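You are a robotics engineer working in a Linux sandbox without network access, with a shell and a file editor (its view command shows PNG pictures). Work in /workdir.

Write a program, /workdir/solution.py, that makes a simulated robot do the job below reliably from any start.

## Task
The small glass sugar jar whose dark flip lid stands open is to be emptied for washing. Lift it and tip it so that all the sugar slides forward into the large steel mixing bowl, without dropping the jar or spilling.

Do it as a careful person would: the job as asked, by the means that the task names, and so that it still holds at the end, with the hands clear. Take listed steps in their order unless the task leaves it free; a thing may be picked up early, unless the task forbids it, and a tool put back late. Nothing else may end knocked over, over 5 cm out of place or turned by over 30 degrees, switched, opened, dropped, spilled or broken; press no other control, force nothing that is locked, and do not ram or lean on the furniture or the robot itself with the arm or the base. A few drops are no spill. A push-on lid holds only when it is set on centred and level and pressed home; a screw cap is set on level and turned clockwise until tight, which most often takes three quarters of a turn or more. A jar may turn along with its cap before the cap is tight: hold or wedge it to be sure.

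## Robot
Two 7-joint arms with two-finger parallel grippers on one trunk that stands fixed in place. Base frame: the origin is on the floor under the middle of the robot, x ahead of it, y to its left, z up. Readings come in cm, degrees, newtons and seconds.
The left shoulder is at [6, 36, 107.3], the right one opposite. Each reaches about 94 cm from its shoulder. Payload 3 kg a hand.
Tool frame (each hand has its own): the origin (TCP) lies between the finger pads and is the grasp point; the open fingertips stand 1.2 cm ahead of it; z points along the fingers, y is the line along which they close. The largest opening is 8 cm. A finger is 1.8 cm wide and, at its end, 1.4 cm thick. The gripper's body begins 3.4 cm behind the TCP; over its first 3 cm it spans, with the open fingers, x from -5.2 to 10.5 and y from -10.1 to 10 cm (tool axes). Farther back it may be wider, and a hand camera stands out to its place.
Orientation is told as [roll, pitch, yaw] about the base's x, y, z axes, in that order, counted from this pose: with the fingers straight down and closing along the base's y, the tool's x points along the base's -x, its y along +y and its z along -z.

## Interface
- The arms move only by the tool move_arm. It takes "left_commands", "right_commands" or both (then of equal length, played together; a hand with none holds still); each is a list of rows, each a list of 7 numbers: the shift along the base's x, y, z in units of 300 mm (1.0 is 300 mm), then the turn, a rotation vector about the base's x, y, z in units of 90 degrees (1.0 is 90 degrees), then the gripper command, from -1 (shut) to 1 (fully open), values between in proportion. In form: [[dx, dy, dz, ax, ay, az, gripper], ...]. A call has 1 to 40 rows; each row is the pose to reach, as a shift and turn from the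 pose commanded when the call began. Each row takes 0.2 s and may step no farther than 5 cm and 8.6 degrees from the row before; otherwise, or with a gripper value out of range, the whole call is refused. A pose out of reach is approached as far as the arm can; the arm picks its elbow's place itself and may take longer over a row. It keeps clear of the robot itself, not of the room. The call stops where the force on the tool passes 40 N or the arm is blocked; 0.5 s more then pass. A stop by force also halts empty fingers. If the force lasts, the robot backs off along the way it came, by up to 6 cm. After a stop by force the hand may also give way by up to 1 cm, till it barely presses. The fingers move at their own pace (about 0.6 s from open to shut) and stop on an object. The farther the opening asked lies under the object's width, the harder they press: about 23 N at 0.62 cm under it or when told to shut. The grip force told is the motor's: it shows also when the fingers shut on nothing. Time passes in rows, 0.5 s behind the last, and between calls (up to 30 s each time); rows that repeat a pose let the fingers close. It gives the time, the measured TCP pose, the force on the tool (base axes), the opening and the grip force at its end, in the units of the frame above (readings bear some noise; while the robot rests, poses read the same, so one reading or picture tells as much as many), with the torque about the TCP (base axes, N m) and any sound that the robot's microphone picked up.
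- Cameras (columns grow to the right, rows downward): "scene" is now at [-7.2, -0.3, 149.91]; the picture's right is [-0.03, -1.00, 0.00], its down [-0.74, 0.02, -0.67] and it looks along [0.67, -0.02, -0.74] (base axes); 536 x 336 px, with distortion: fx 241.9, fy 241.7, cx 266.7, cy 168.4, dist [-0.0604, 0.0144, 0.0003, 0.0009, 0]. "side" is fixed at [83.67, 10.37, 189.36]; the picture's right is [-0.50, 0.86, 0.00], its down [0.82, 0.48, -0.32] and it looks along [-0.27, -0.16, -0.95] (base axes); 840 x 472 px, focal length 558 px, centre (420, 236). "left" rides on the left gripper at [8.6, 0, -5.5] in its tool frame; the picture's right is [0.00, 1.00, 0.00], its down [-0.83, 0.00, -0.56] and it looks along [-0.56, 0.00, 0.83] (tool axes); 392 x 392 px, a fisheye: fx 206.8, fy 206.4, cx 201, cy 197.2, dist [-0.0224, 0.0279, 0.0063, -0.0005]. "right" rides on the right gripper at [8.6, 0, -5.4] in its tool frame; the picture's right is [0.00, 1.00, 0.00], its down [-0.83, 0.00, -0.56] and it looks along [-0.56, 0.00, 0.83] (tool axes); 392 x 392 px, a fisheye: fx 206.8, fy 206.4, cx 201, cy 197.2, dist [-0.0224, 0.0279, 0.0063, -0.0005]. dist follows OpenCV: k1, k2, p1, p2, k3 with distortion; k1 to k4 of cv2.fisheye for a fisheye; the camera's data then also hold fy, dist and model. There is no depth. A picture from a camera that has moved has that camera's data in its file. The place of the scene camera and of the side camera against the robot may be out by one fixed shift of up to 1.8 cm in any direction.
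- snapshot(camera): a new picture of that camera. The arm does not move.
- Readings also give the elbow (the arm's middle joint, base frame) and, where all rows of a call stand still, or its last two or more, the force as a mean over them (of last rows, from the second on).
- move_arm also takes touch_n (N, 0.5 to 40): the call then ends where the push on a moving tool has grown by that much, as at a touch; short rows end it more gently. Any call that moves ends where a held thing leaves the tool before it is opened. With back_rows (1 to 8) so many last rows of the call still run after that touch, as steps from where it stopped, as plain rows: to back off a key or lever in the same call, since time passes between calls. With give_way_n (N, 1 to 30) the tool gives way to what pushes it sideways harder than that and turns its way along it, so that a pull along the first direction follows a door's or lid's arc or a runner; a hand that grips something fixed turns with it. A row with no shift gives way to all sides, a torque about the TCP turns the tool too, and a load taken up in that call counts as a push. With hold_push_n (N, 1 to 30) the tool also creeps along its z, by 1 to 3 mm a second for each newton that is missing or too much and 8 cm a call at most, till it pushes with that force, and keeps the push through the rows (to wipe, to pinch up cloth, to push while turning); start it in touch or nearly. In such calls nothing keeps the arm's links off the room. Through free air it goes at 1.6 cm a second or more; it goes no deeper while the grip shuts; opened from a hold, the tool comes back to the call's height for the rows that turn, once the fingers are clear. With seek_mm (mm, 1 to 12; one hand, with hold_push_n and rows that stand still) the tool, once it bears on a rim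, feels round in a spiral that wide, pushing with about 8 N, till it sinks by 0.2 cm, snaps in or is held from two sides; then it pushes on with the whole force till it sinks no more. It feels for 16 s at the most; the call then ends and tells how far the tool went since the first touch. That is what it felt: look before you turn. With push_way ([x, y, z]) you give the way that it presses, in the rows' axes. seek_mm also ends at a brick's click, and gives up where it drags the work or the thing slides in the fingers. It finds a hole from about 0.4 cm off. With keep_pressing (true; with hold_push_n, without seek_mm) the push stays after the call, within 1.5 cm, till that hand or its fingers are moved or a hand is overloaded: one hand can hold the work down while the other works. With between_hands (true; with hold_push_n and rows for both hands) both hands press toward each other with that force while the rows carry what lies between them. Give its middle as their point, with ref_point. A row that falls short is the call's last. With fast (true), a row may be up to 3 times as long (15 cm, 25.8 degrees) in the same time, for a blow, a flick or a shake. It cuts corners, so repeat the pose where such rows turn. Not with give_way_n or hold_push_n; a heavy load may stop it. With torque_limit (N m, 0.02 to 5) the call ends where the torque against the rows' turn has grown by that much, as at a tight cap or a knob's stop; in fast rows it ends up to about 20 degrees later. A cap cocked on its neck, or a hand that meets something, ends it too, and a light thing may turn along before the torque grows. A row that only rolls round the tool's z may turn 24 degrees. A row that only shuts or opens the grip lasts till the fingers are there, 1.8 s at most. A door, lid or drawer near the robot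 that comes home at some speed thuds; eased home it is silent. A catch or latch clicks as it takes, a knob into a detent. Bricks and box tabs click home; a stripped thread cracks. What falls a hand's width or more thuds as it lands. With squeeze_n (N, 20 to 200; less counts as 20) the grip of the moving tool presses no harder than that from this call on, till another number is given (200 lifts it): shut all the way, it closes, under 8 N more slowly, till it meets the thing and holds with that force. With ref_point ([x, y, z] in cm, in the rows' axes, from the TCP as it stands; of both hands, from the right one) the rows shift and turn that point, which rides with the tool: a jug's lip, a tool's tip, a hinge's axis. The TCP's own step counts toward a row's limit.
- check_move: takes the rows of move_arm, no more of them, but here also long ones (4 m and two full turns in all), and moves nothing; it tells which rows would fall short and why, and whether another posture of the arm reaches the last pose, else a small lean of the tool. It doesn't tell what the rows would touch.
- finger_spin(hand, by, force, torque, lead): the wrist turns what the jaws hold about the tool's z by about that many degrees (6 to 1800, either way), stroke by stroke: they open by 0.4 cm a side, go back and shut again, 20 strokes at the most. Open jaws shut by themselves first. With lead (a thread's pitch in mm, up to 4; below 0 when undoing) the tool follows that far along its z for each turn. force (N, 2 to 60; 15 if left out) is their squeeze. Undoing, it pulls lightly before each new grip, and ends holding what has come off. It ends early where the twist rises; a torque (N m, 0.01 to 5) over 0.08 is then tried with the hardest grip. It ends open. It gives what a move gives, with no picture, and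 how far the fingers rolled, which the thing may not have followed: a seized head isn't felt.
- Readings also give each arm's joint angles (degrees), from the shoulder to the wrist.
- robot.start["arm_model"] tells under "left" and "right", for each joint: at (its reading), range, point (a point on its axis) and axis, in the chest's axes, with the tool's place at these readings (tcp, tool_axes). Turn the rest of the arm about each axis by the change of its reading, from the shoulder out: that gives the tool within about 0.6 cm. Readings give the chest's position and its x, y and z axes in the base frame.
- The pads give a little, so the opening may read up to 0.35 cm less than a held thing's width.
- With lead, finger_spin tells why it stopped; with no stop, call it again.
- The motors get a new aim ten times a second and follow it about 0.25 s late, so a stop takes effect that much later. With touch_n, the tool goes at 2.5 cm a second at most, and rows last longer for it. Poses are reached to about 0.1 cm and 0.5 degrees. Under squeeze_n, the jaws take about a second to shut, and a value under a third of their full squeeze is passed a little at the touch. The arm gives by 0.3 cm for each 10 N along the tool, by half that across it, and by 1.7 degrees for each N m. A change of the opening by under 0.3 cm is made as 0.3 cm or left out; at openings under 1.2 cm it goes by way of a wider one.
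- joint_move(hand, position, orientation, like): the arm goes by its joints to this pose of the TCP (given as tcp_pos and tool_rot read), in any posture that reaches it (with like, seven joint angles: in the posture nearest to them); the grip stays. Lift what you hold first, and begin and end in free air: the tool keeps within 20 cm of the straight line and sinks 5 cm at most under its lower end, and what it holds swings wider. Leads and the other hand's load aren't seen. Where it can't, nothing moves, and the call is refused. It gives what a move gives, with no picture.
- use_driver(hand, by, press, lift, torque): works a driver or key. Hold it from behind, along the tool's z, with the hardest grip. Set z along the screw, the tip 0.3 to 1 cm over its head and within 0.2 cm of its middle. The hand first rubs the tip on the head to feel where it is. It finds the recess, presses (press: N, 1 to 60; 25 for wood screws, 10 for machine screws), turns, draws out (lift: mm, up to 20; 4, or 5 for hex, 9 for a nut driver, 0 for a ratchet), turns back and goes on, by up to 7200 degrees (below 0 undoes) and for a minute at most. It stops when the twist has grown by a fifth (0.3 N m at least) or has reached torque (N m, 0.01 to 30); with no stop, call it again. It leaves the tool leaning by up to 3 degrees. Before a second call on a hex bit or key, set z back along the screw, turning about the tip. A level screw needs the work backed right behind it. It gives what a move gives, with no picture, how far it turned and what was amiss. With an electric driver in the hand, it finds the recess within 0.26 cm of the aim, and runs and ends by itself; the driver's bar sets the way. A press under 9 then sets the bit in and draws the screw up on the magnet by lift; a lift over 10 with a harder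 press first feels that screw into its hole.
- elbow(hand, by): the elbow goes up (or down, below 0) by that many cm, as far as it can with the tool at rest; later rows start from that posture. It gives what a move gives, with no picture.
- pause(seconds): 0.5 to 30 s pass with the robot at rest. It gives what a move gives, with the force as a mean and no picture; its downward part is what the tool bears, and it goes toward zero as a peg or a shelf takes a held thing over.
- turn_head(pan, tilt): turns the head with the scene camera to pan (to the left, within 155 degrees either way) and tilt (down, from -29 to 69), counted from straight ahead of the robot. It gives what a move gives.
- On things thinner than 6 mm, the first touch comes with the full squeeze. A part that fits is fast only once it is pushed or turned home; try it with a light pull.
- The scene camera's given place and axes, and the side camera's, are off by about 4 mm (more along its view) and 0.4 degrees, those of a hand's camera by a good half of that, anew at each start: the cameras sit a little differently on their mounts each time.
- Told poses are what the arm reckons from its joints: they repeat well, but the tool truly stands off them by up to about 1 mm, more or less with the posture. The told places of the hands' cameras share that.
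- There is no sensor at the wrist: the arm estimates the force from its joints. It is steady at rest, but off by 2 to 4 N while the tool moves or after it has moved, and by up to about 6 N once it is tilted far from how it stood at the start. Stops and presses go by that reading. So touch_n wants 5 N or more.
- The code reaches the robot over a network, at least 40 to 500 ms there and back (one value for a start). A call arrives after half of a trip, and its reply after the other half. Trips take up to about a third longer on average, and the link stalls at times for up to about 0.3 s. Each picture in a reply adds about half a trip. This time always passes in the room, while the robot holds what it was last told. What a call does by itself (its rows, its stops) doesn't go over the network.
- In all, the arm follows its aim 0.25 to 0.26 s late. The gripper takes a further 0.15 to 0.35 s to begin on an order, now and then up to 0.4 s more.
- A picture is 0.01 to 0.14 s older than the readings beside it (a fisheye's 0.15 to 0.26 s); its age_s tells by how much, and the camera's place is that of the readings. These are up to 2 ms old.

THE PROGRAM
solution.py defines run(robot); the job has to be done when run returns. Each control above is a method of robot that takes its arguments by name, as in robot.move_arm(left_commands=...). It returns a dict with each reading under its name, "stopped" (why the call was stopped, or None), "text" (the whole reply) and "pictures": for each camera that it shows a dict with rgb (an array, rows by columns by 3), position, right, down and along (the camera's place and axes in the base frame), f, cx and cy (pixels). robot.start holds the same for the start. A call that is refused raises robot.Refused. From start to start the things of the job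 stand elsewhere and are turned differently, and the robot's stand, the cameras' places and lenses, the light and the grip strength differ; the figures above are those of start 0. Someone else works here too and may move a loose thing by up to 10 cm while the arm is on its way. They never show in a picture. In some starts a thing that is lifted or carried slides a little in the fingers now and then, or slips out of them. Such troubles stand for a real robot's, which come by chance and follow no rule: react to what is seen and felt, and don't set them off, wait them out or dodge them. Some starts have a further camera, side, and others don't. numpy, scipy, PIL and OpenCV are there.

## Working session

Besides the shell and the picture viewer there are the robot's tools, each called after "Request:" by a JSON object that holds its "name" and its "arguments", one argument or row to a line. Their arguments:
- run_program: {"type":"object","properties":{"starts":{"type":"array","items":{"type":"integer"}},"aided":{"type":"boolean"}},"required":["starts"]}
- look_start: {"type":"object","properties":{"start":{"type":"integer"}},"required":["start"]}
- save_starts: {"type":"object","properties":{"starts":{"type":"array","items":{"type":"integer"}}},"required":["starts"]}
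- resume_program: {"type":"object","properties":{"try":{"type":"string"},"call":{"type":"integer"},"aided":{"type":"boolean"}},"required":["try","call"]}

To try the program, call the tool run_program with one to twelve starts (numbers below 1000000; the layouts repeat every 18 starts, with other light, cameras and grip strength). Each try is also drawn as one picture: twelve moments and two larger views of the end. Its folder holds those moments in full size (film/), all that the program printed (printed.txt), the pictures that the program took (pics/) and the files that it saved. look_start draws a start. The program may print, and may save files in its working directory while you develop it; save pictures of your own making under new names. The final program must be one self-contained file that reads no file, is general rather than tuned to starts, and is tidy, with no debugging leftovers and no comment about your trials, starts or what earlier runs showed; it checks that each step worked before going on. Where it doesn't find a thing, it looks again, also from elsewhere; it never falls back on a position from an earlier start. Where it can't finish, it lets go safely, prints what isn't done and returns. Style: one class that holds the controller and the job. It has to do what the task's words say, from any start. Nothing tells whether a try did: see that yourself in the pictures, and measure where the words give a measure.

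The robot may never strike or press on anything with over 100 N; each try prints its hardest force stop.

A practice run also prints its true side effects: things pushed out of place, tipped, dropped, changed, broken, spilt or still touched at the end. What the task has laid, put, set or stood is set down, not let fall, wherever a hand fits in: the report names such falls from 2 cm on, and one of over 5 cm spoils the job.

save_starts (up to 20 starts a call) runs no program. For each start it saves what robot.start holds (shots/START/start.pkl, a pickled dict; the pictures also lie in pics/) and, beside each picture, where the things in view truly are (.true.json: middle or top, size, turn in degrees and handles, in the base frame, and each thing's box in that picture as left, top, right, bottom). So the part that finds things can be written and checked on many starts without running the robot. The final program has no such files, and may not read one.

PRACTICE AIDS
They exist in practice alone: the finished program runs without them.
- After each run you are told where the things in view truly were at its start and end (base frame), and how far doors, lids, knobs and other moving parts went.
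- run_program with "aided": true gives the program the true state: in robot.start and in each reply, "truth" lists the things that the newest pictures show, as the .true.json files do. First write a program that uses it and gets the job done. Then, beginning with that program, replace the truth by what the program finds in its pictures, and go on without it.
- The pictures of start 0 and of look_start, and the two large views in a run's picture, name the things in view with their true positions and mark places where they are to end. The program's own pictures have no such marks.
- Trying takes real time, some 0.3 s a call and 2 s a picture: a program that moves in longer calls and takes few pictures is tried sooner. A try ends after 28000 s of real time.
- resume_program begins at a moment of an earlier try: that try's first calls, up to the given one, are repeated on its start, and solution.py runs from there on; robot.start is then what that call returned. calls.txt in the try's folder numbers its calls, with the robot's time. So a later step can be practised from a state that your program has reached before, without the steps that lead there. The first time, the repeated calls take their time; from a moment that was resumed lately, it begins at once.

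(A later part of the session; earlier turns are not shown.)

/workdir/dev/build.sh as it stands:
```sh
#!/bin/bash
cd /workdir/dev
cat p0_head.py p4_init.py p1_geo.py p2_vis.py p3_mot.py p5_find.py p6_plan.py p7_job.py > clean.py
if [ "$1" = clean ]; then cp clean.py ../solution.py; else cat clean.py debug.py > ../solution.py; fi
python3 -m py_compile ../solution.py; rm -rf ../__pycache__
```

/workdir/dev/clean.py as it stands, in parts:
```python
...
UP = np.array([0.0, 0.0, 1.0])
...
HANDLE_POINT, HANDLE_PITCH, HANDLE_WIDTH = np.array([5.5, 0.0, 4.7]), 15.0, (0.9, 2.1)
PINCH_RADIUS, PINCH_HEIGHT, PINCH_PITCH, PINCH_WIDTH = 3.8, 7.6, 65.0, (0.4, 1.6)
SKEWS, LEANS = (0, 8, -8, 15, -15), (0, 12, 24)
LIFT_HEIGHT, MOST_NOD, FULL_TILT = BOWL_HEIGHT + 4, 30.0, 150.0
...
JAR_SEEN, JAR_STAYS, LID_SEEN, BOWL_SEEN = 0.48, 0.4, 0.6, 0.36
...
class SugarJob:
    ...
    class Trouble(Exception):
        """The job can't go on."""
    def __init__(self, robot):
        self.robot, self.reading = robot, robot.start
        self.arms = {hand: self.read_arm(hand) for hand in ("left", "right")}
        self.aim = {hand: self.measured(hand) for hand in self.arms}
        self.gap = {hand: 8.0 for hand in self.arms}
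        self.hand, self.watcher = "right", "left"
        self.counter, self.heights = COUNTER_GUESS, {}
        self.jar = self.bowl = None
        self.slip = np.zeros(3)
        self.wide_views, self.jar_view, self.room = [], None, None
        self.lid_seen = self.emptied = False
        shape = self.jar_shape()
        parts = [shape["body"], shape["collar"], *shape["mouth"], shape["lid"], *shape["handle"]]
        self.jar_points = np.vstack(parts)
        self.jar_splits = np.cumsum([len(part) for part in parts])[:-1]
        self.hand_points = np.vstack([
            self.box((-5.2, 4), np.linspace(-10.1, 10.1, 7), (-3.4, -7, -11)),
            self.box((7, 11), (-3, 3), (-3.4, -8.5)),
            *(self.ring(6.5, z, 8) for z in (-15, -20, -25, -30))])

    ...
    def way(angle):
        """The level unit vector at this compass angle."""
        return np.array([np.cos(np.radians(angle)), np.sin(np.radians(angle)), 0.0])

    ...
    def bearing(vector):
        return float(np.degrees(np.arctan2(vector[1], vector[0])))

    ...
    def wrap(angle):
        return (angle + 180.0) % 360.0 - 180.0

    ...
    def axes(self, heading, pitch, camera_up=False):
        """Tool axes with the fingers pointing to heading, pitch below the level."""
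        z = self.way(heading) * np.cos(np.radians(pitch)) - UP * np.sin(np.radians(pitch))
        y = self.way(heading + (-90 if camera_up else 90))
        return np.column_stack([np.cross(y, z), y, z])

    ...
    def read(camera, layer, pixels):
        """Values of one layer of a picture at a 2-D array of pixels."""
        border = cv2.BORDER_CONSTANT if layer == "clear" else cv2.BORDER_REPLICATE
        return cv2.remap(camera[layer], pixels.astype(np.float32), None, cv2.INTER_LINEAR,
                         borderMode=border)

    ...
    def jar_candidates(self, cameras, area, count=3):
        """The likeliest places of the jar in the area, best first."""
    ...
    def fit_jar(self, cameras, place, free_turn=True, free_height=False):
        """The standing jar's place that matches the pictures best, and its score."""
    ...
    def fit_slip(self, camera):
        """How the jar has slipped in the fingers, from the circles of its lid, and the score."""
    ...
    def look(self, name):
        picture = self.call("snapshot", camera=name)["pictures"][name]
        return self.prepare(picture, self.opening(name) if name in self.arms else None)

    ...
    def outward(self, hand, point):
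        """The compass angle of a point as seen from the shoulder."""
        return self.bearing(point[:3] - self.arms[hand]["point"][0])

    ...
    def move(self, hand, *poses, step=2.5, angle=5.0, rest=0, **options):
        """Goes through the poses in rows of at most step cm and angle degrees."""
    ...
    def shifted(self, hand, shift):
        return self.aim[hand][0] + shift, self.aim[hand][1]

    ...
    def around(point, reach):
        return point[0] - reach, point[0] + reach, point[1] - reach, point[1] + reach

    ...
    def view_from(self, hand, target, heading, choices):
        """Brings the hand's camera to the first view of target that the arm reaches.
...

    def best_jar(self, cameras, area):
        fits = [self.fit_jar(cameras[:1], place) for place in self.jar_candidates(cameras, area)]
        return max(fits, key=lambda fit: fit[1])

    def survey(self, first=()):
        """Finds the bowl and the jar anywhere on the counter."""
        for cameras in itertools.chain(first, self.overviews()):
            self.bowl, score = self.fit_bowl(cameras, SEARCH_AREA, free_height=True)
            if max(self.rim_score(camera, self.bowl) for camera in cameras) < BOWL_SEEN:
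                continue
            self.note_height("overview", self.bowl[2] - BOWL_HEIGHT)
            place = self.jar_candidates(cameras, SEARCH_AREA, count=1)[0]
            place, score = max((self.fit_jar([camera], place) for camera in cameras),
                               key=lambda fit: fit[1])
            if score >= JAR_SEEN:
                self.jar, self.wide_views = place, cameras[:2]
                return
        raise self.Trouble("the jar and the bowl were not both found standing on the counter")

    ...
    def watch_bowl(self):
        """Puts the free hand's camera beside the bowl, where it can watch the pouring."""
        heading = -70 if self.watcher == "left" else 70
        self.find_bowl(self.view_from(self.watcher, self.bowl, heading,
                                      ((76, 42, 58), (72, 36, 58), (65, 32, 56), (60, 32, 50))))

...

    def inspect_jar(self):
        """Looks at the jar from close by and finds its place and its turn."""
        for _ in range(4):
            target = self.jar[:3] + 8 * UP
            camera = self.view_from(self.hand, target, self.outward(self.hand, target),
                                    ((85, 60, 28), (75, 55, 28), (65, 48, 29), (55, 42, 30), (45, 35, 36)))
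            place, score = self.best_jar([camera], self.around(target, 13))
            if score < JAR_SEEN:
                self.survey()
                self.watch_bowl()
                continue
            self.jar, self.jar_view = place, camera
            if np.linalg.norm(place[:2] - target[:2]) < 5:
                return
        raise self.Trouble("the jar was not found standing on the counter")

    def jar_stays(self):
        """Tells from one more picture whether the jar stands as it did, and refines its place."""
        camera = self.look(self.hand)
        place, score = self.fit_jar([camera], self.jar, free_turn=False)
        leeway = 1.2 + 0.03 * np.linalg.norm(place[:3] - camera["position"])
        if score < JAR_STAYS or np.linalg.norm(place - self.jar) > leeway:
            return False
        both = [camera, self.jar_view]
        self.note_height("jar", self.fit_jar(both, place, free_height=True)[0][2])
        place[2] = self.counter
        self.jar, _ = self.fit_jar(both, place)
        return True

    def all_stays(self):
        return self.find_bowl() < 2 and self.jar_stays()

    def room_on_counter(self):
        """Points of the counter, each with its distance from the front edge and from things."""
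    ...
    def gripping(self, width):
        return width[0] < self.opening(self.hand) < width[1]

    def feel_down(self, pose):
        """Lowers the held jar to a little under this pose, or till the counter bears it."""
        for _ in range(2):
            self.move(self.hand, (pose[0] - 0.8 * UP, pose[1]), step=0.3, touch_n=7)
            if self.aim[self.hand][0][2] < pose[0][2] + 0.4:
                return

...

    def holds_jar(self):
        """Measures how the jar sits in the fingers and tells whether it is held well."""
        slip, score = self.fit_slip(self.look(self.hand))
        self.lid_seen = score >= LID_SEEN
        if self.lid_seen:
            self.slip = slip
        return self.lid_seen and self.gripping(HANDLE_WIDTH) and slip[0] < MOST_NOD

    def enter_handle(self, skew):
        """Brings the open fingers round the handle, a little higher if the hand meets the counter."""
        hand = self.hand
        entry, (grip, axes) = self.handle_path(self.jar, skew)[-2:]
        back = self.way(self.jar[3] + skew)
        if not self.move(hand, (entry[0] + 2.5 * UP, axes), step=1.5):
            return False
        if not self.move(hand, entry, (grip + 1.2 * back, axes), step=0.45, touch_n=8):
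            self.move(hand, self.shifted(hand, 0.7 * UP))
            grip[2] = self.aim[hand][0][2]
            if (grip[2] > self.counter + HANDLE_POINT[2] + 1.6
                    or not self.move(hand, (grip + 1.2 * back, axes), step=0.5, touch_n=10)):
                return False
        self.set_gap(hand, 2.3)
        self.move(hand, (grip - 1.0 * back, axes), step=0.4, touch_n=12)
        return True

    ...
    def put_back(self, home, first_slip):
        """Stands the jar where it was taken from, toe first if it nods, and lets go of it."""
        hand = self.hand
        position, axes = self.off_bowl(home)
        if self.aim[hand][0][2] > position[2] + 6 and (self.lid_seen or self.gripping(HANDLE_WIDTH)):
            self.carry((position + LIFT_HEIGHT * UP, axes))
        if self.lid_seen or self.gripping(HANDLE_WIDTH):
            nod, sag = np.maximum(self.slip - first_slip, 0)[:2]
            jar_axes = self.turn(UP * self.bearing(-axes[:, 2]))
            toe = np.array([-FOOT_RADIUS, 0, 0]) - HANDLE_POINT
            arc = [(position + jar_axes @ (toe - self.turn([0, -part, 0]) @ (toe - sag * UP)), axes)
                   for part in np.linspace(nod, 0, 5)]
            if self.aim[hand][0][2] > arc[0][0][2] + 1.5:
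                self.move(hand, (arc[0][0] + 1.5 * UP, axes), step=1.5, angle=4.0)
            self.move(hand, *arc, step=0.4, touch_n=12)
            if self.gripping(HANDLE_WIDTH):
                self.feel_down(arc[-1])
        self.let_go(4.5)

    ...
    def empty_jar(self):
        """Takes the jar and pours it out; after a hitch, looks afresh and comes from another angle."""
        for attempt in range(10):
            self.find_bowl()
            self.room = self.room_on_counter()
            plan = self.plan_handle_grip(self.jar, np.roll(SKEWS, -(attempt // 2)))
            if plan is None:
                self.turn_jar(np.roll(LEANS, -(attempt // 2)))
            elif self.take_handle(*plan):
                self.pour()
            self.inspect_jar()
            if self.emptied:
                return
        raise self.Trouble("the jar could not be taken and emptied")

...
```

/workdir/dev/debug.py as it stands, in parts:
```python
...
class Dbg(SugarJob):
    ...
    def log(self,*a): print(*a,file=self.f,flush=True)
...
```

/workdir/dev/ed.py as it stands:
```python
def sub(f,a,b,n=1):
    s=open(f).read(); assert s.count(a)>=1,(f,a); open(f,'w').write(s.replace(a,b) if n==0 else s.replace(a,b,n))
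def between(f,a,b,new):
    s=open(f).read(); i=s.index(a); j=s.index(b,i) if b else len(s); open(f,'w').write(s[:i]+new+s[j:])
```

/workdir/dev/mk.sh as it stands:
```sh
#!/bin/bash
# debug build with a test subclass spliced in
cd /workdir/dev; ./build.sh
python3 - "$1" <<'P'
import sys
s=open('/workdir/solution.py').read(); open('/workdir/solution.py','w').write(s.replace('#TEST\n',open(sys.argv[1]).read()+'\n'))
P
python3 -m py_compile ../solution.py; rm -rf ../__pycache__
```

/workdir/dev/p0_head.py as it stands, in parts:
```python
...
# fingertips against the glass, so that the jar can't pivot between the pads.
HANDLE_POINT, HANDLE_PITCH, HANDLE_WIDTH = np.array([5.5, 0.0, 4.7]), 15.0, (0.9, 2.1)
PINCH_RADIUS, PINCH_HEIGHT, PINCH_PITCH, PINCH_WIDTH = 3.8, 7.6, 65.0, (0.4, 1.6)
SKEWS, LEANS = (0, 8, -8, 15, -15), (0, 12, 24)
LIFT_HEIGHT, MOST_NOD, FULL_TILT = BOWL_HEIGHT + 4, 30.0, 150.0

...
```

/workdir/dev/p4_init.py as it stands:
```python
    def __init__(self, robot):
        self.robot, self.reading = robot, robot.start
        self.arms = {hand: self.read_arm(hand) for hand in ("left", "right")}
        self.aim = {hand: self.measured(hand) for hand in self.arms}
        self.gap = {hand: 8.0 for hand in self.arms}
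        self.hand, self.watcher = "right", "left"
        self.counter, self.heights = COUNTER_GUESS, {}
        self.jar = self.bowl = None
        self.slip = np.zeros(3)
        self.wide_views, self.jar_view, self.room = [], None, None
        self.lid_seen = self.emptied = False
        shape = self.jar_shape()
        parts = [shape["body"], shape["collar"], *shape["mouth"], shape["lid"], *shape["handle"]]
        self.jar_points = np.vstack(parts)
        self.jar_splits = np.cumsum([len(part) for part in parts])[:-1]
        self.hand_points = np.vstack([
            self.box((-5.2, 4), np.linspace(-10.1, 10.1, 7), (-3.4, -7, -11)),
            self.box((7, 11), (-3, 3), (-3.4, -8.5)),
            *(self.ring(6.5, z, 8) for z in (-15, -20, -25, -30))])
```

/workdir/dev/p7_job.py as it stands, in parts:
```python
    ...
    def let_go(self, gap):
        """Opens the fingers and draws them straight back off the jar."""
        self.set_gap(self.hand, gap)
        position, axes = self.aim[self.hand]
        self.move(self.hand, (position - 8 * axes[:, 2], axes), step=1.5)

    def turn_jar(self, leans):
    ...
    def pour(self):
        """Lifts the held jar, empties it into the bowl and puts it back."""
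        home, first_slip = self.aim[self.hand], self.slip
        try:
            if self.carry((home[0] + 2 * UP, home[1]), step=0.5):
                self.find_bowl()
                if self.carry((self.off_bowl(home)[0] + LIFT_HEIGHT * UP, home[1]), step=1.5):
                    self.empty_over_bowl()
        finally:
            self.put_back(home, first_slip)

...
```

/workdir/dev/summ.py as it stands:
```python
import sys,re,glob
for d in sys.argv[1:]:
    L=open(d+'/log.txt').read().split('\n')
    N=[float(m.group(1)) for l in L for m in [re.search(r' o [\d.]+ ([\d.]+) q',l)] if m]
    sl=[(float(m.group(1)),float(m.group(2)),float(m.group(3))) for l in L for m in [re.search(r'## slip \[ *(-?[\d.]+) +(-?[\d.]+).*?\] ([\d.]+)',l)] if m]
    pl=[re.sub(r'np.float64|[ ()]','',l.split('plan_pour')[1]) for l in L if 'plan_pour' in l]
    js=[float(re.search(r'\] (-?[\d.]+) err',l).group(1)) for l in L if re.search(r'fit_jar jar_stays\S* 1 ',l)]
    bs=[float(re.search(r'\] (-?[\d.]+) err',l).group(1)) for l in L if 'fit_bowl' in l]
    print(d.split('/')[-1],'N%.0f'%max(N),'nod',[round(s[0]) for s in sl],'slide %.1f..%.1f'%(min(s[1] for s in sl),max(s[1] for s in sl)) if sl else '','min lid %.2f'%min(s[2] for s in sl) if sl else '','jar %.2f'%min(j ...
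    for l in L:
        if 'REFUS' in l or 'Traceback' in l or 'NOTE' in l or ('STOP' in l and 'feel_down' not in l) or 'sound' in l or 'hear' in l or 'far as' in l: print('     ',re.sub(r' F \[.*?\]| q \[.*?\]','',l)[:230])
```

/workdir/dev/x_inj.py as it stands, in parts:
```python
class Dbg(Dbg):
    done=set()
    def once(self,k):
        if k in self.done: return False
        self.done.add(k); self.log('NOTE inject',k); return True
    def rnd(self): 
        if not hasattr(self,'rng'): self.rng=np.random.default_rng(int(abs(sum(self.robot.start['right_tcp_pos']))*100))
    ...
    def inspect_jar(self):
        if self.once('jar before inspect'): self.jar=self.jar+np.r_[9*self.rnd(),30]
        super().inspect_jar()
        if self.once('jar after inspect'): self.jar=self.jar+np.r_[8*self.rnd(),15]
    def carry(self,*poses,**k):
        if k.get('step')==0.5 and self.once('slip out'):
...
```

```bash
cd /workdir/dev; cat > lg.sh <<'E'
#!/bin/bash
sed -e 's/ q \[[^]]*\]//' -e 's/err(r,s,z,yaw)/e/' -e 's/<take_handle<take_handle/<th/' -e 's/np.float64//g' -e 's/true-model centre/tm/' ../runs/$1/log.txt | grep -v "fit_bowl\|fit_jar jar_stays\S* 2\|best_jar.* 0\.[0-3][0-9] e\|travel<" | cut -c1-170
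E
chmod +x lg.sh; ./lg.sh 014_start38 | sed -n 1,85p; ./lg.sh 014_start40
```

```text
NOTE inject survey
   fit_jar survey<survey 1 [ 70.8 -27.   80.   -5. ] 0.83 e [ 0.1 -0.1  0.  -1. ]
   fit_jar survey<survey 1 [ 70.8 -27.1  80.   -4. ] 0.84 e [ 0.1 -0.2  0.   0. ]
   fit_jar survey<survey 1 [ 71.4 -27.6  80.   -4. ] 0.77 e [ 0.7 -0.6  0.   0. ]
   grain 0.0074 counter 80.15
NOTE inject jar before inspect
   fit_jar best_jar<inspect_jar<inspect_jar 1 [ 71.  -26.9  80.2  -4. ] 0.80 e [0.2 0.  0.2 0. ]
   fit_jar best_jar<inspect_jar<inspect_jar 1 [ 71.  -27.   80.2  58. ] 0.70 e [ 0.2 -0.1  0.2 62. ]
   fit_jar best_jar<inspect_jar<inspect_jar 1 [ 71.1 -26.9  80.2 -77. ] 0.61 e [  0.4   0.    0.2 -73. ]
   fit_jar best_jar<inspect_jar<inspect_jar 1 [ 70.9 -26.9  80.2  -5. ] 0.84 e [ 0.2 -0.   0.2 -1. ]
   fit_jar best_jar<inspect_jar<inspect_jar 1 [ 70.9 -26.9  80.2 -60. ] 0.71 e [  0.2  -0.    0.2 -56. ]
   fit_jar best_jar<inspect_jar<inspect_jar 1 [ 70.9 -26.9  80.2  73. ] 0.73 e [ 0.2 -0.   0.2 77. ]
NOTE inject jar after inspect
   plan_turn (-1, np.int64(0), array([ 72. , -32.5,  80.2]), (-141.99926239713295), array([ -3.2,  -1.2,   1.5, 137.3,  14.3,  19.9, -24.1])) 0.0s
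   fit_jar jar_stays<all_stays<turn_jar<empty_jar 1 [ 66.1 -30.5  80.2  10. ] 0.17 e [-4.4 -4.   0.2 14. ]
   fit_jar best_jar<inspect_jar<inspect_jar<empty_jar 1 [ 71.  -26.9  80.2  -4. ] 0.86 e [ 0.2 -0.   0.2  0. ]
   fit_jar best_jar<inspect_jar<inspect_jar<empty_jar 1 [ 71.  -26.9  80.2  43. ] 0.75 e [ 0.2 -0.   0.2 47. ]
   fit_jar best_jar<inspect_jar<inspect_jar<empty_jar 1 [ 71.  -26.9  80.2 109. ] 0.63 e [  0.2   0.    0.2 113. ]
   fit_jar best_jar<inspect_jar<inspect_jar<empty_jar 1 [ 70.9 -26.9  80.2  -5. ] 0.83 e [ 0.2 -0.   0.2 -1. ]
   fit_jar best_jar<inspect_jar<inspect_jar<empty_jar 1 [ 71.  -26.9  80.2  73. ] 0.73 e [ 0.3  0.   0.2 77. ]
   fit_jar best_jar<inspect_jar<inspect_jar<empty_jar 1 [ 71.  -26.9  80.2 -60. ] 0.70 e [  0.2  -0.    0.2 -56. ]
   plan_turn (1, np.int64(0), array([ 74. , -27.9,  80.2]), (146.7674143795008), array([ 16.1,   7.3,  -3.7, 125.9, -17. ,  23.8,  31.7])) 0.1s
   fit_jar jar_stays<all_stays<turn_jar<empty_jar 1 [ 71.1 -27.   80.2  -5. ] 0.82 e [ 0.4 -0.1  0.2 -1. ]
42 45.2 move_ r turn_jar<empty_jar [ 69.6 -23.1  91.4] F [-0.8, 3.0, 1.5] o 3.01 0.1 
   fit_jar jar_stays<all_stays<turn_jar<empty_jar 1 [ 71.2 -27.1  80.1  -4. ] 0.72 e [ 0.5 -0.2  0.1  0. ]
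45 46.5 move_ r turn_jar<empty_jar [ 69.6 -23.1  91.4] F [-0.8, 3.0, 1.4] o 3.01 0.0 
46 48.7 move_ r turn_jar<empty_jar [ 71.2 -23.2  87.8] F [1.0, 1.4, 0.7] o 3.01 0.1 
47 50.5 move_ r set_gap<turn_jar<empty_jar [ 71.2 -23.2  87.8] F [0.7, 0.0, 0.4] o 0.94 32.9 
48 51.6 move_ r turn_jar<empty_jar [ 71.3 -23.1  88.6] F [-0.6, 1.3, -3.6] o 0.94 33.0 
49 52.8 move_ r turn_jar<empty_jar [ 74.2 -24.2  88.6] F [-0.6, 2.1, -2.6] o 0.94 32.7 
50 59.6 move_ r turn_jar<empty_jar [ 71.7 -31.   88.6] F [-0.3, 2.1, -4.1] o 0.94 32.7 
51 61.2 move_ r feel_down<turn_jar<empty_jar [ 71.8 -31.   87.8] F [0.2, 1.6, -1.7] o 0.94 33.1 STOP stopped in row 5 (right hand): the force on the tool changed by as mu
52 63.0 move_ r set_gap<let_go<turn_jar<empty_jar [ 71.8 -31.   87.8] F [-0.5, 1.6, 0.0] o 3.04 0.0 
53 64.8 move_ r let_go<turn_jar<empty_jar [ 74.4 -33.   95. ] F [0.4, 0.4, 0.0] o 3.04 0.2 
   fit_jar best_jar<inspect_jar<inspect_jar<empty_jar 1 [ 73.9 -27.9  80.2 145. ] 0.76 e [-0.  -0.   0.2 -1. ]
   fit_jar best_jar<inspect_jar<inspect_jar<empty_jar 1 [ 73.9 -27.9  80.2 101. ] 0.45 e [  0.   -0.    0.2 -45. ]
   take_handle skew 8 {'overview': (80.0), 'bowl': (80.3), 'jar': (80.21)}
62 78.6 move_ r take_handle<take_handle<empty_jar [ 58.7 -19.3 112.9] F [-0.4, 3.2, 0.5] o 4.54 0.0 
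   fit_jar jar_stays<all_stays<th< 1 [ 74.  -28.1  80.2 145. ] 0.69 e [-0.2  0.1  0.2 -1. ]
65 81.3 move_ r take_handle<take_handle<empty_jar [ 57.7 -19.2  93.9] F [-1.9, 2.0, 1.5] o 4.54 0.0 
   fit_jar jar_stays<all_stays<th< 1 [ 73.9 -28.1  80.2 146. ] 0.66 e [-0.1  0.1  0.2  0. ]
68 83.0 move_ r take_handle<take_handle<empty_jar [ 61.6 -21.3  90.8] F [-2.4, 3.9, -0.2] o 4.54 0.1 
   fit_jar jar_stays<all_stays<th< 1 [ 73.8 -28.   80.2 147. ] 0.64 e [-0.   0.1  0.2  1. ]
71 84.9 move_ r enter_handle<th<empty_j [ 65.2 -23.   87.3] F [-2.6, 3.2, 0.1] o 4.54 0.0 
72 88.2 move_ r enter_handle<th<empty_j [ 68.2 -24.4  84.8] F [-1.5, 3.3, 0.2] o 4.54 0.0 
73 90.0 move_ r set_gap<enter_handle<th [ 68.2 -24.4  84.8] F [-1.6, 3.3, 0.2] o 2.35 0.0 
74 91.8 move_ r enter_handle<th<empty_j [ 70.1 -25.3  84.8] F [-3.7, 4.4, 2.8] o 2.35 0.0 
75 93.4 move_ r set_gap<th<empty_jar [ 70.2 -25.3  84.8] F [-1.7, 3.7, 0.4] o 1.33 32.3 
   ## slip [ 0.9 -0.  -8. ] 0.80 open 1.33 tm [ 0.1 -0.2 -0.1] tilt true 0 model 1 lid 85.0 
NOTE inject slip out
77 95.5 move_ r carry<pour<empty_jar [ 70.2 -25.4  86.8] F [-1.1, 2.8, -4.5] o 1.33 33.6 
78 97.3 move_ r set_gap<carry<pour<empty_jar [ 70.2 -25.4  86.8] F [-2.9, 2.1, -0.9] o 3.52 0.1 
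79 98.3 move_ r carry<pour<empty_jar [ 67.6 -24.1  87.6] F [0.6, 2.5, 0.7] o 3.52 0.1 
80 100.1 move_ r set_gap<carry<pour<empty_jar [ 67.6 -24.1  87.6] F [0.4, 2.7, 1.1] o 0.0 24.7 
   ## slip [37.2  1.  -7.4] 0.61 open 0.0 tm [-3.6 -0.6  2.9] tilt true 0 model 37 lid 84.9 
82 109.4 move_ r put_back<pour<empty_jar [ 70.5 -25.5  86.4] F [-1.8, 2.8, -0.5] o 0.0 24.9 
83 110.4 move_ r put_back<pour<empty_jar [ 70.2 -25.4  85.8] F [-1.1, 2.3, 0.7] o 0.0 24.2 
84 112.2 move_ r set_gap<let_go<put_back<pour [ 70.2 -25.4  85.8] F [-1.3, 2.3, 0.7] o 4.52 0.0 
85 114.2 move_ r let_go<put_back<pour<empty_jar [ 63.1 -22.1  87.9] F [-0.5, 3.3, 0.4] o 4.52 0.0 
   fit_jar best_jar<inspect_jar<inspect_jar<empty_jar 1 [ 80.5 -31.1  80.1 140. ] 0.61 e [-0.3 -0.1  0.1 -1. ]
   fit_jar best_jar<inspect_jar<inspect_jar<empty_jar 1 [ 80.3 -31.2  80.1 140. ] 0.56 e [-0.2  0.   0.1 -1. ]
   take_handle skew 8 {'overview': (80.0), 'bowl': (80.3), 'jar': (80.05)}
98 131.3 move_ r take_handle<take_handle<empty_jar [ 65.9 -21.2 112.9] F [-0.2, 2.7, -0.2] o 4.52 0.0 
   fit_jar jar_stays<all_stays<th< 1 [ 80.9 -31.9  80.1 140. ] 0.44 e [-1.1  0.2  0.1 -1. ]
101 134.0 move_ r take_handle<take_handle<empty_jar [ 64.9 -20.7  94.4] F [-2.6, 2.8, -1.0] o 4.52 0.1 
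   fit_jar jar_stays<all_stays<th< 1 [ 80.1 -31.3  80.6 140. ] 0.65 e [-0.1  0.2  0.6 -1. ]
104 135.7 move_ r take_handle<take_handle<empty_jar [ 68.8 -23.3  91. ] F [-1.8, 2.5, 0.7] o 4.52 0.1 
   fit_jar jar_stays<all_stays<th< 1 [ 80.4 -31.3  80.3 141. ] 0.62 e [-0.4  0.1  0.3  0. ]
107 137.7 move_ r enter_handle<th<empty_j [ 72.2 -25.4  87.6] F [-2.3, 3.4, 0.5] o 4.52 0.0 
108 141.0 move_ r enter_handle<th<empty_j [ 75.1 -27.1  85.1] F [-1.0, 4.2, -0.5] o 4.52 0.1 
109 142.8 move_ r set_gap<enter_handle<th [ 75.  -27.1  85.1] F [-0.9, 4.2, -0.4] o 2.31 0.0 
110 144.6 move_ r enter_handle<th<empty_j [ 76.8 -28.2  85.2] F [-3.1, 5.1, 0.9] o 2.31 0.2 
111 146.4 move_ r set_gap<th<empty_jar [ 76.9 -28.2  85.1] F [-0.6, 4.7, 0.5] o 1.33 32.8 
   ## slip [12.   0.7 -8.8] 0.89 open 1.33 tm [ 0.1 -0.2  1. ] tilt true 0 model 12 lid 64.5 
113 148.4 move_ r carry<carry<pour<empty_jar [ 76.9 -28.3  87.1] F [-2.6, 3.1, -4.6] o 1.33 32.8 
   ## slip [13.2  0.6 -6.4] 0.92 open 1.33 tm [ 0.2 -0.1  1. ] tilt true 1 model 13 lid 64.5 
116 151.9 move_ r carry<carry<pour<empty_jar [ 76.9 -28.2 101. ] F [-1.1, 2.5, -4.9] o 1.33 33.4 
   ## slip [13.8  0.6 -7.6] 0.90 open 1.33 tm [ 0.2 -0.2  1.1] tilt true 2 model 14 lid 64.5 
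NOTE inject bowl before carry
119 check every row is in reach
   plan_pour ((-15.0), 3)
120 159.3 move_ r carry<carry<empty_over_bowl<pour [ 58.1  20.5 101.3] F [-2.1, 2.3, -3.5] o 1.33 33.3 
   ## slip [16.2  0.6 -8. ] 0.94 open 1.33 tm [ 0.2 -0.1  1. ] tilt true 9 model 3 lid 64.4 
124 check every row is in reach
   plan_pour ((-15.0), 3)
NOTE inject survey
   fit_jar survey<survey 1 [  92.6  -35.    80.1 -116. ] 0.66 e [ 0.5  0.7  0.1 -2. ]
   fit_jar survey<survey 1 [  92.8  -34.9   80.1 -116. ] 0.77 e [ 0.3  0.8  0.1 -2. ]
   fit_jar survey<survey 1 [  93.1  -34.8   80.1 -117. ] 0.57 e [ 0.   1.1  0.1 -3. ]
   grain 0.0074 counter 79.82
NOTE inject jar before inspect
   fit_jar best_jar<inspect_jar<inspect_jar 1 [ 92.7 -34.8  79.8 -31. ] 0.62 e [ 0.2  0.7 -0.2 83. ]
   fit_jar best_jar<inspect_jar<inspect_jar 1 [  92.7  -34.9   79.8 -114. ] 0.64 e [ 0.3  0.7 -0.2  0. ]
   fit_jar best_jar<inspect_jar<inspect_jar 1 [ 92.7 -34.8  79.8  16. ] 0.62 e [  0.2   0.7  -0.2 130. ]
   fit_jar best_jar<inspect_jar<inspect_jar 1 [  92.4  -34.7   79.8 -113. ] 0.63 e [ 0.2  0.4 -0.2  1. ]
   fit_jar best_jar<inspect_jar<inspect_jar 1 [ 92.5 -34.6  79.8  14. ] 0.54 e [  0.1   0.4  -0.2 128. ]
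   fit_jar best_jar<inspect_jar<inspect_jar 1 [ 92.5 -34.6  79.8 -42. ] 0.55 e [ 0.2  0.4 -0.2 72. ]
NOTE inject jar after inspect
   plan_turn None 0.0s
   plan_turn None 0.0s
   plan_turn None 0.0s
```

```bash
cd /workdir/dev; cat > t_yaw.py <<'E'
import re,glob,numpy as np
out=[]
for d in sorted(glob.glob('../runs/01[0-4]*')):
    L=open(d+'/log.txt').read().split('\n'); g=[]
    for i,l in enumerate(L):
        m=re.search(r'fit_jar best_jar\S* 1 \[(.*?)\] (-?[\d.]+) err',l)
        if m: g.append((np.array(m.group(1).split(),float),float(m.group(2)),i))
    for k in range(0,len(g),3):
        c=sorted(g[k:k+3],key=lambda t:-t[1]); o=[t[1] for t in c[1:] if abs((t[0][3]-c[0][0][3]+180)%360-180)>20]
        out.append((c[0][1]-max(o or [0]),d.split('/')[-1],k//3,c[0][1],c[0][0]))
for r in sorted(out,key=lambda r:r[0])[:22]: print('%.2f'%r[0],*r[1:])
print(len(out),'least best',sorted(r[3] for r in out)[:8])
E
python3 t_yaw.py
```

```text
0.01 012_start28 0 0.68 [ 76.4 -29.2  79.3 117. ]
0.02 014_start40 0 0.64 [  92.7  -34.9   79.8 -114. ]
0.04 011_start18 0 0.75 [ 84.8 -16.6  80.    5. ]
0.06 010_start10 0 0.74 [ 76.6 -28.7  80.2 117. ]
0.06 011_start23 0 0.73 [ 81.6 -25.8  80.4 -26. ]
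0.06 011_start23 5 0.73 [ 81.9 -25.6  79.7 -27. ]
0.06 010_start3 2 0.55 [  71.1  -12.6   80.9 -106. ]
0.07 010_start5 0 0.72 [ 81.5 -25.6  80.2 -24. ]
0.07 011_start23 2 0.74 [ 81.9 -25.7  79.7 -26. ]
0.07 011_start23 4 0.73 [ 81.9 -25.7  79.7 -26. ]
0.08 011_start23 1 0.73 [ 82.  -25.7  79.5 -26. ]
0.08 011_start23 3 0.74 [ 81.9 -25.7  79.6 -26. ]
0.08 011_start23 6 0.74 [ 81.9 -25.7  79.8 -27. ]
0.08 014_start40 1 0.63 [  92.4  -34.7   79.8 -113. ]
0.08 012_start23 0 0.77 [ 81.3 -25.8  80.4 -24. ]
0.09 011_start20 0 0.76 [ 71.  -27.   80.4  -3. ]
0.09 011_start22 0 0.63 [  92.9  -34.4   80.  -113. ]
0.09 010_start2 0 0.78 [ 71.4 -27.1  79.8  -4. ]
0.10 010_start8 2 0.62 [ 68.9 -21.1  79.1 143. ]
0.10 011_start14 0 0.77 [74.2 -9.  80.4 12. ]
0.10 014_start38 3 0.83 [ 70.9 -26.9  80.2  -5. ]
0.10 014_start38 0 0.8 [ 71.  -26.9  80.2  -4. ]
95 least best [0.49, 0.55, 0.55, 0.55, 0.56, 0.56, 0.56, 0.56]
```

```bash
cd /workdir/dev; python3 - <<'E'
from ed import *
between('p5_find.py','    def best_jar(','    def survey(','')
between('p5_find.py','    def inspect_jar(','    def jar_stays(','''    def best_jar(self, camera, expected_yaw):
        """The jar's place near the known one, and its score; in doubt, the expected yaw wins."""
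        starts = self.jar_candidates([camera], self.around(self.jar, 13))
        starts.append(np.r_[starts[0][:3], expected_yaw])
        return max((self.fit_jar([camera], start) for start in starts),
                   key=lambda fit: fit[1] + 0.08 * (abs(self.wrap(fit[0][3] - expected_yaw)) < 20))

    def inspect_jar(self, swing=0):
        """Finds the jar's place and turn from close by, swing degrees round from the front."""
        expected_yaw = self.jar[3]
        for _ in range(4):
            target = self.jar[:3] + 8 * UP
            camera = self.view_from(self.hand, target, self.outward(self.hand, target) + swing,
                                    ((85, 60, 28), (75, 55, 28), (65, 48, 29), (55, 42, 30), (45, 35, 36)))
            place, score = self.best_jar(camera, expected_yaw)
            if score < JAR_SEEN:
                self.survey()
                self.watch_bowl()
                expected_yaw, swing = self.jar[3], -25 if swing > 0 else 25
                continue
            self.jar, self.jar_view = place, camera
            if np.linalg.norm(place[:2] - target[:2]) < 5:
                return
        raise self.Trouble("the jar was not found standing on the counter")

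''')
sub('p7_job.py','''        self.move(hand, (grip - 1.0 * back, axes), step=0.4, touch_n=12)
''','''        if not self.move(hand, (grip - 0.8 * back, axes), step=0.3, touch_n=7):
            self.move(hand, self.shifted(hand, 0.3 * back))
''')
between('p7_job.py','    def holds_jar(','    def enter_handle(','''    def holds_jar(self):
        """Measures how the jar sits in the fingers and tells whether it is held well."""
        if not self.gripping(ANY_WIDTH):
            return False
        slip, score = self.fit_slip(self.look(self.hand))
        if score < LID_SEEN:
            return False
        self.slip = slip
        return self.gripping(HANDLE_WIDTH) and slip[0] < MOST_NOD

''')
sub('p7_job.py',' and (self.lid_seen or self.gripping(HANDLE_WIDTH)):',' and self.gripping(ANY_WIDTH):')
sub('p7_job.py','        if self.lid_seen or self.gripping(HANDLE_WIDTH):','        if self.gripping(ANY_WIDTH):')
sub('p7_job.py','''            if self.gripping(HANDLE_WIDTH):
                self.feel_down(arc[-1])''','''            if self.gripping(ANY_WIDTH):
                self.feel_down(arc[-1])''')
sub('p7_job.py','''            self.inspect_jar()
            if self.emptied:''','''            self.inspect_jar(SWINGS[attempt % len(SWINGS)])
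            if self.emptied:''')
sub('p4_init.py','self.lid_seen = self.emptied = False','self.emptied = False')
sub('p0_head.py','''SKEWS, LEANS = (0, 8, -8, 15, -15), (0, 12, 24)''','''ANY_WIDTH = (0.25, 7.5)
SKEWS, LEANS, SWINGS = (0, 8, -8, 15, -15), (0, 12, 24), (0, 25, -25)''')
sub('x_inj.py','def inspect_jar(self):','def inspect_jar(self,*a):')
sub('x_inj.py','super().inspect_jar()','super().inspect_jar(*a)')
sub('x_inj.py',"        if self.once('jar after inspect'): self.jar=self.jar+np.r_[8*self.rnd(),15]\n",'''    def all_stays(self):
        if self.once('jar on the way'): self.jar=self.jar+np.r_[8*self.rnd(),15]
        return super().all_stays()
''')
E
./mk.sh x_inj.py; grep -n lid_seen *.py | grep -v "old_clean\|clean.py"
```

```text
(no output)
```

Request:
{"name": "run_program", "arguments": {
  "starts": [33,38,40],
  "aided": true
}}

```text
start 33: the program ran to its end; ended at 201 s after 139 calls; force stops 0; side effects: none; picture: runs/015_start33/film.png
truly, at the start (base frame, cm): glass sugar jar middle [88.0, -30.6, 84.5], turned 158.0 degrees; steel mixing bowl middle [77.0, 18.0, 86.2], turned -90.0 degrees; sugar jar lid middle [84.6, -29.3, 92.9], turned to 85.0 degrees (shut 0.0, open 85.0)
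truly, at the end (base frame, cm): glass sugar jar middle [88.6, -31.5, 84.5], turned 155.0 degrees; steel mixing bowl middle [77.0, 18.0, 86.2], turned -90.0 degrees; sugar jar lid middle [85.4, -30.0, 92.9], turned to 83.7 degrees (shut 0.0, open 85.0); induction plate heat dial middle [96.4, -31.0, 83.7], turned to 209.3 degrees (shut 210.0, open 0.0); ginger root middle [93.5, -48.0, 81.1], turned -10.0 degrees; dial middle [95.0, -56.0, 84.8], turned to 0.0 degrees (shut 0.0, open 355.0); pepper mill's head middle [105.0, -60.0, 94.7], turned to 0.0 degrees (shut 0.0, open 360.0); kitchen timer middle [95.0, -56.0, 81.7], turned -100.0 degrees; wok middle [116.7, -27.8, 93.1], turned -82.0 degrees; pepper mill middle [105.0, -60.0, 86.1], turned -90.0 degrees; induction plate middle [114.0, -23.0, 83.2], turned -90.0 degrees; small sauce bowl middle [94.5, -67.0, 82.5], turned -120.0 degrees; garlic bulb middle [93.5, -3.5, 82.6], turned -70.0 degrees; tomato middle [95.6, 13.7, 82.6]
truly, parts that move: sugar jar lid turns from 0 (shut) to 85 (open) degrees: 85 at the start, 83.7 to 85 on the way, 83.7 at the end; induction plate heat dial turns from 210 (shut) to 0 (open) degrees: 210 at the start, 209.3 to 210 on the way, 209.3 at the end; dial turns from 0 (shut) to 355 (open) degrees: 0 at the start, 0 to 0 on the way, 0 at the end; pepper mill's head turns from 0 (shut) to 360 (open) degrees: 0 at the start, 0 to 0 on the way, 0 at the end; kitchen scale tare button slides from 0 (shut) to 2 (open) mm: -0 at the start, -0 to -0 on the way, -0 at the end; top drawer slides from 0 (shut) to 475 (open) mm: 0 at the start, 0 to 0 on the way, 0 at the end
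Done: the sugar is in the bowl and the empty jar stands on the counter.

start 38: the program ran to its end; ended at 191 s after 135 calls; force stops 0; side effects: none; picture: runs/015_start38/film.png
truly, at the start (base frame, cm): glass sugar jar middle [72.4, -27.0, 84.5], turned -4.0 degrees; steel mixing bowl middle [77.0, 13.0, 86.2], turned -90.0 degrees
truly, at the end (base frame, cm): glass sugar jar middle [72.9, -24.4, 84.5], turned 154.0 degrees; steel mixing bowl middle [77.0, 13.0, 86.2], turned -90.0 degrees; sugar jar lid middle [70.6, -23.3, 92.9], turned to 70.8 degrees (shut 0.0, open 85.0); induction plate heat dial middle [96.4, -36.0, 83.7], turned to 210.0 degrees (shut 210.0, open 0.0); garlic bulb middle [93.5, -8.5, 82.6], turned -70.0 degrees; ginger root middle [93.5, -53.0, 81.1], turned -10.0 degrees; tomato middle [95.6, 8.7, 82.6]; tomato middle [95.2, -1.2, 82.6]
truly, parts that move: sugar jar lid turns from 0 (shut) to 85 (open) degrees: 85 at the start, 70.7 to 85 on the way, 70.8 at the end; kitchen scale tare button slides from 0 (shut) to 2 (open) mm: -0 at the start, -0 to -0 on the way, -0 at the end; induction plate heat dial turns from 210 (shut) to 0 (open) degrees: 210 at the start, 210 to 210 on the way, 210 at the end; dial turns from 0 (shut) to 355 (open) degrees: 0 at the start, 0 to 0 on the way, 0 at the end; left pan cupboard door turns from 0 (shut) to 108 (open) degrees: 0 at the start, 0 to 0 on the way, 0 at the end; top drawer slides from 0 (shut) to 475 (open) mm: 0 at the start, 0 to 0 on the way, 0 at the end
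Done: the sugar is in the bowl and the empty jar stands on the counter.

start 40: the program ran to its end; ended at 227 s after 122 calls; force stops 0; side effects: none; picture: runs/015_start40/film.png
truly, at the start (base frame, cm): glass sugar jar middle [91.5, -35.8, 84.5], turned -114.0 degrees; steel mixing bowl middle [78.9, 14.2, 86.2], turned -89.0 degrees
truly, at the end (base frame, cm): glass sugar jar middle [92.0, -34.3, 84.5], turned -118.0 degrees; steel mixing bowl middle [78.9, 14.2, 86.2], turned -89.0 degrees; sugar jar lid middle [90.4, -37.5, 92.9], turned to 84.3 degrees (shut 0.0, open 85.0); induction plate heat dial middle [101.4, -36.0, 83.7], turned to 210.0 degrees (shut 210.0, open 0.0); garlic bulb middle [98.5, -8.5, 82.6], turned -70.0 degrees; ginger root middle [98.5, -53.0, 81.1], turned -10.0 degrees; wok middle [121.7, -32.8, 93.1], turned -82.0 degrees; dial middle [100.0, -61.0, 84.8], turned to 0.0 degrees (shut 0.0, open 355.0); induction plate middle [119.0, -28.0, 83.2], turned -90.0 degrees; tomato middle [100.2, -1.2, 82.6]; kitchen timer middle [100.0, -61.0, 81.7], turned -100.0 degrees; pepper mill's head middle [110.0, -65.0, 94.7], turned to 0.0 degrees (shut 0.0, open 360.0)
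truly, parts that move: sugar jar lid turns from 0 (shut) to 85 (open) degrees: 85 at the start, 84.2 to 85 on the way, 84.3 at the end; induction plate heat dial turns from 210 (shut) to 0 (open) degrees: 210 at the start, 210 to 210 on the way, 210 at the end; dial turns from 0 (shut) to 355 (open) degrees: 0 at the start, 0 to 0 on the way, 0 at the end; pepper mill's head turns from 0 (shut) to 360 (open) degrees: 0 at the start, 0 to 0 on the way, 0 at the end; rice cooker heat dial turns from 210 (shut) to 0 (open) degrees: 210 at the start, 210 to 210 on the way, 210 at the end; kitchen scale tare button slides from 0 (shut) to 2 (open) mm: -0 at the start, -0 to -0 on the way, -0 at the end; top drawer slides from 0 (shut) to 475 (open) mm: 0 at the start, 0 to 0 on the way, 0 at the end
Done: the sugar is in the bowl and the empty jar stands on the counter.
```

```bash
cd /workdir/dev; python3 summ.py ../runs/015_*; ./lg.sh 015_start38 | sed -n '/inject slip/,/inject bowl/p' | grep -v fit_jar; echo; ./lg.sh 015_start33 | grep "enter_handle\|set_gap\|slip\|put_back\|feel" | cut -c1-150
```

```text
015_start33 N39 nod [-4, -3, 1, 6, 10, 11, 11, 12, 12, 11, 11] slide -0.4..0.4 min lid 0.73 jar 0.11 bowl 0.59 pour ['-15.0,3', '-25.0,3'] turns 0
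      NOTE inject survey
      NOTE inject jar before inspect
      NOTE inject jar on the way
      NOTE inject slip out
      81 102.4 move_ r enter_handle<take_handle<take_handle<empty_j [ 85.3 -30.   85.2] o 2.32 0.3 STOP stopped in row 7 (right hand): the force on the tool changed by as much as was asked; the commanded pose now l
      NOTE inject bowl before carry
015_start38 N34 nod [4, 18, 18, 18, 19, 19, 20, 21, 19, 19] slide -0.2..1.9 min lid 0.77 jar 0.14 bowl 0.47 pour ['-15.0,3', '-25.0,3'] turns 2
      NOTE inject survey
      NOTE inject jar before inspect
      NOTE inject jar on the way
      74 92.0 move_ r enter_handle<take_handle<take_handle<empty_j [ 69.7 -23.1  85. ] o 2.35 0.0 STOP stopped in row 7 (right hand): the force on the tool changed by as much as was asked; the commanded pose now l
      NOTE inject slip out
      NOTE inject bowl before carry
015_start40 N32 nod [-2, -1, 3, 3, 3, 3, 3, 4, 3, 4, 4] slide 0.0..0.2 min lid 0.74 jar 0.18 bowl 0.54 pour ['15.0,3', '15.0,3'] turns 0
      NOTE inject survey
      NOTE inject jar before inspect
      NOTE inject jar on the way
      NOTE inject slip out
      NOTE inject bowl before carry
NOTE inject slip out
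78 96.6 move_ r carry<pour<empty_jar [ 69.4 -23.   86.9] F [-3.3, 2.5, -4.5] o 1.29 33.0 
79 98.4 move_ r set_gap<carry<pour<empty_jar [ 69.4 -23.   86.9] F [-2.7, 2.9, -1.6] o 3.5 0.1 
80 99.4 move_ r carry<pour<empty_jar [ 66.8 -21.8  87.7] F [0.0, 1.1, -2.1] o 3.49 0.1 
81 101.2 move_ r set_gap<carry<pour<empty_jar [ 66.8 -21.8  87.7] F [-1.0, 1.7, -0.6] o 1.34 33.5 
   ## slip [18.   1.9  0. ] 0.89 open 1.34 tm [-0.2 -0.   0.7] tilt true 7 model 18 lid 71.3 
84 104.6 move_ r carry<carry<pour<empty_jar [ 69.5 -23.  100.9] F [-3.7, 2.7, -5.3] o 1.34 32.9 
   ## slip [18.   1.9  0. ] 0.93 open 1.34 tm [-0.2 -0.1  0.7] tilt true 7 model 18 lid 71.3 
NOTE inject bowl before carry

49 54.8 move_ r enter_handle<th<empty_j [ 79.9 -27.5  87.7] F [2.7, 2.0, -0.1] o 4.48 0.1 
50 58.2 move_ r enter_handle<th<empty_j [ 83.  -28.7  85.2] F [1.9, 2.6, 0.5] o 4.48 0.0 
51 60.4 move_ r set_gap<enter_handle<th [ 83.  -28.7  85.2] F [2.0, 2.6, 0.6] o 2.32 0.0 
52 62.4 move_ r enter_handle<th<empty_j [ 84.8 -29.4  85.2] F [1.4, 3.9, 0.1] o 2.32 0.5 
53 64.2 move_ r set_gap<th<empty_jar [ 84.8 -29.4  85.2] F [2.1, 2.8, -0.5] o 1.36 39.2 
   ## slip [-4.5  0.4  0.6] 0.78 open 1.36 tm [ 0.3  0.1 -0.4] tilt true 0 model 5 lid 85.0 
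NOTE inject slip out
56 68.2 move_ r set_gap<carry<pour<empty_jar [ 84.8 -29.4  87.2] F [2.8, 2.3, 0.0] o 3.52 0.0 
58 71.0 move_ r set_gap<carry<pour<empty_jar [ 82.1 -28.4  88. ] F [2.1, 3.6, -0.8] o 0.0 27.0 
59 72.8 move_ r set_gap<let_go<put_back<pour [ 82.1 -28.4  88. ] F [2.0, 3.5, -0.8] o 4.52 0.1 
60 74.6 move_ r let_go<put_back<pour<empty_jar [ 74.9 -25.4  90.1] F [2.6, 2.0, -0.4] o 4.52 0.0 
78 94.9 move_ r enter_handle<th<empty_j [ 80.4 -28.9  87.7] F [2.9, 2.9, -0.2] o 4.52 0.0 
79 98.3 move_ r enter_handle<th<empty_j [ 83.6 -29.6  85.1] F [3.1, 2.3, -0.2] o 4.52 0.1 
80 100.1 move_ r set_gap<enter_handle<th [ 83.6 -29.7  85.2] F [3.0, 3.0, -0.1] o 2.32 0.1 
81 102.4 move_ r enter_handle<th<empty_j [ 85.3 -30.   85.2] F [1.9, 2.8, 0.1] o 2.32 0.3 STOP stopped in row 7 (right hand): the force on the tool ch
82 103.2 move_ r enter_handle<th<empty_j [ 85.  -30.   85.1] F [2.5, 2.7, -1.3] o 2.32 0.0 
83 104.9 move_ r set_gap<th<empty_jar [ 85.  -30.   85.1] F [2.1, 2.7, -0.9] o 1.32 39.2 
   ## slip [-2.7 -0.2 -5.6] 0.84 open 1.32 tm [-0.1  0.  -0.8] tilt true 0 model 3 lid 84.3 
   ## slip [ 0.6  0.  -5. ] 0.81 open 1.32 tm [-0.   0.1 -0.6] tilt true 4 model 1 lid 84.3 
   ## slip [ 6.3 -0.1 -5. ] 0.90 open 1.32 tm [ 0.1  0.2 -0.6] tilt true 9 model 7 lid 84.3 
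   ## slip [10.5 -0.1 -5.2] 0.78 open 1.32 tm [ 0.1  0.2 -0.5] tilt true 7 model 4 lid 84.3 
   ## slip [10.8 -0.4 -5.8] 0.73 open 1.32 tm [-0.   0.2 -0.7] tilt true 3 model 1 lid 84.3 
   ## slip [11.4 -0.  -5.8] 0.91 open 1.32 tm [-0.   0.3 -0.4] tilt true 42 model 41 lid 84.3 
   ## slip [11.7 -0.3 -5.2] 0.84 open 1.32 tm [-0.   0.3 -0.6] tilt true 82 model 81 lid 84.2 
   ## slip [12.3 -0.2 -5.6] 0.79 open 1.32 tm [ 0.1  0.3 -0.6] tilt true 151 model 151 lid 84.0 
   ## slip [11.4 -0.2 -5.6] 0.75 open 1.32 tm [ 0.1  0.3 -0.6] tilt true 2 model 1 lid 83.7 
111 153.1 move_ r carry<carry<put_back<pour [ 85.  -30.  101.2] F [3.0, 2.9, -2.1] o 1.32 39.1 
   ## slip [11.1 -0.  -5. ] 0.86 open 1.32 tm [ 0.   0.3 -0.4] tilt true 13 model 11 lid 83.7 
113 156.4 move_ r put_back<pour<empty_jar [ 86.4 -30.3  89. ] F [2.4, 1.6, -1.8] o 1.32 38.9 
114 159.4 move_ r put_back<pour<empty_jar [ 85.  -29.9  85.5] F [2.3, 2.5, 4.0] o 1.32 39.0 
115 160.8 move_ r feel_down<put_back<pour<empty_jar [ 85.  -30.   85.1] F [4.2, 2.4, 2.3] o 1.28 39.1 STOP stopped in row 3 (right hand): the force on
116 162.8 move_ r set_gap<let_go<put_back<pour [ 85.  -30.   85.1] F [3.9, 2.9, 0.6] o 4.48 0.0 
117 164.6 move_ r let_go<put_back<pour<empty_jar [ 77.5 -28.3  87.1] F [3.1, 2.9, -0.8] o 4.48 0.0 
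```

```bash
cd /workdir/dev; python3 - <<'E'
from ed import *
sub('p7_job.py','''(grip - 0.8 * back, axes), step=0.3, touch_n=7):
            self.move(hand, self.shifted(hand, 0.3 * back))''','''(grip - HANDLE_PUSH * back, axes), step=0.3, touch_n=7):
            self.move(hand, self.shifted(hand, 0.15 * back))''')
sub('p7_job.py','''        home, first_slip = self.aim[self.hand], self.slip
''','''        position, axes = self.aim[self.hand]
        home, first_slip = (position - HANDLE_PUSH * self.way(self.bearing(axes[:, 2])), axes), self.slip
''')
sub('p0_head.py','''HANDLE_POINT, HANDLE_PITCH, HANDLE_WIDTH = np.array([5.5, 0.0, 4.7]), 15.0, (0.9, 2.1)
PINCH_RADIUS, PINCH_HEIGHT, PINCH_PITCH, PINCH_WIDTH = 3.8, 7.6, 65.0, (0.4, 1.6)
ANY_WIDTH = (0.25, 7.5)
''','''HANDLE_POINT, HANDLE_PITCH, HANDLE_PUSH = np.array([5.5, 0.0, 4.7]), 15.0, 0.8
PINCH_RADIUS, PINCH_HEIGHT, PINCH_PITCH = 3.8, 7.6, 65.0
HANDLE_WIDTH, PINCH_WIDTH, ANY_WIDTH = (0.9, 2.1), (0.4, 1.6), (0.25, 7.5)
''')
E
cat > x_close.py <<'E'
class Dbg(Dbg):
    def move(self,hand,*poses,**k):
        r=super().move(hand,*poses,**k)
        if k=={'step':1.5} and inspect.stack(0)[1].function=='enter_handle':
            self.close_look()
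        return r
    def close_look(self):
        self.fit_jar([self.look(self.hand)],self.jar,free_turn=False)
E
./mk.sh x_close.py
```

```text
(no output)
```

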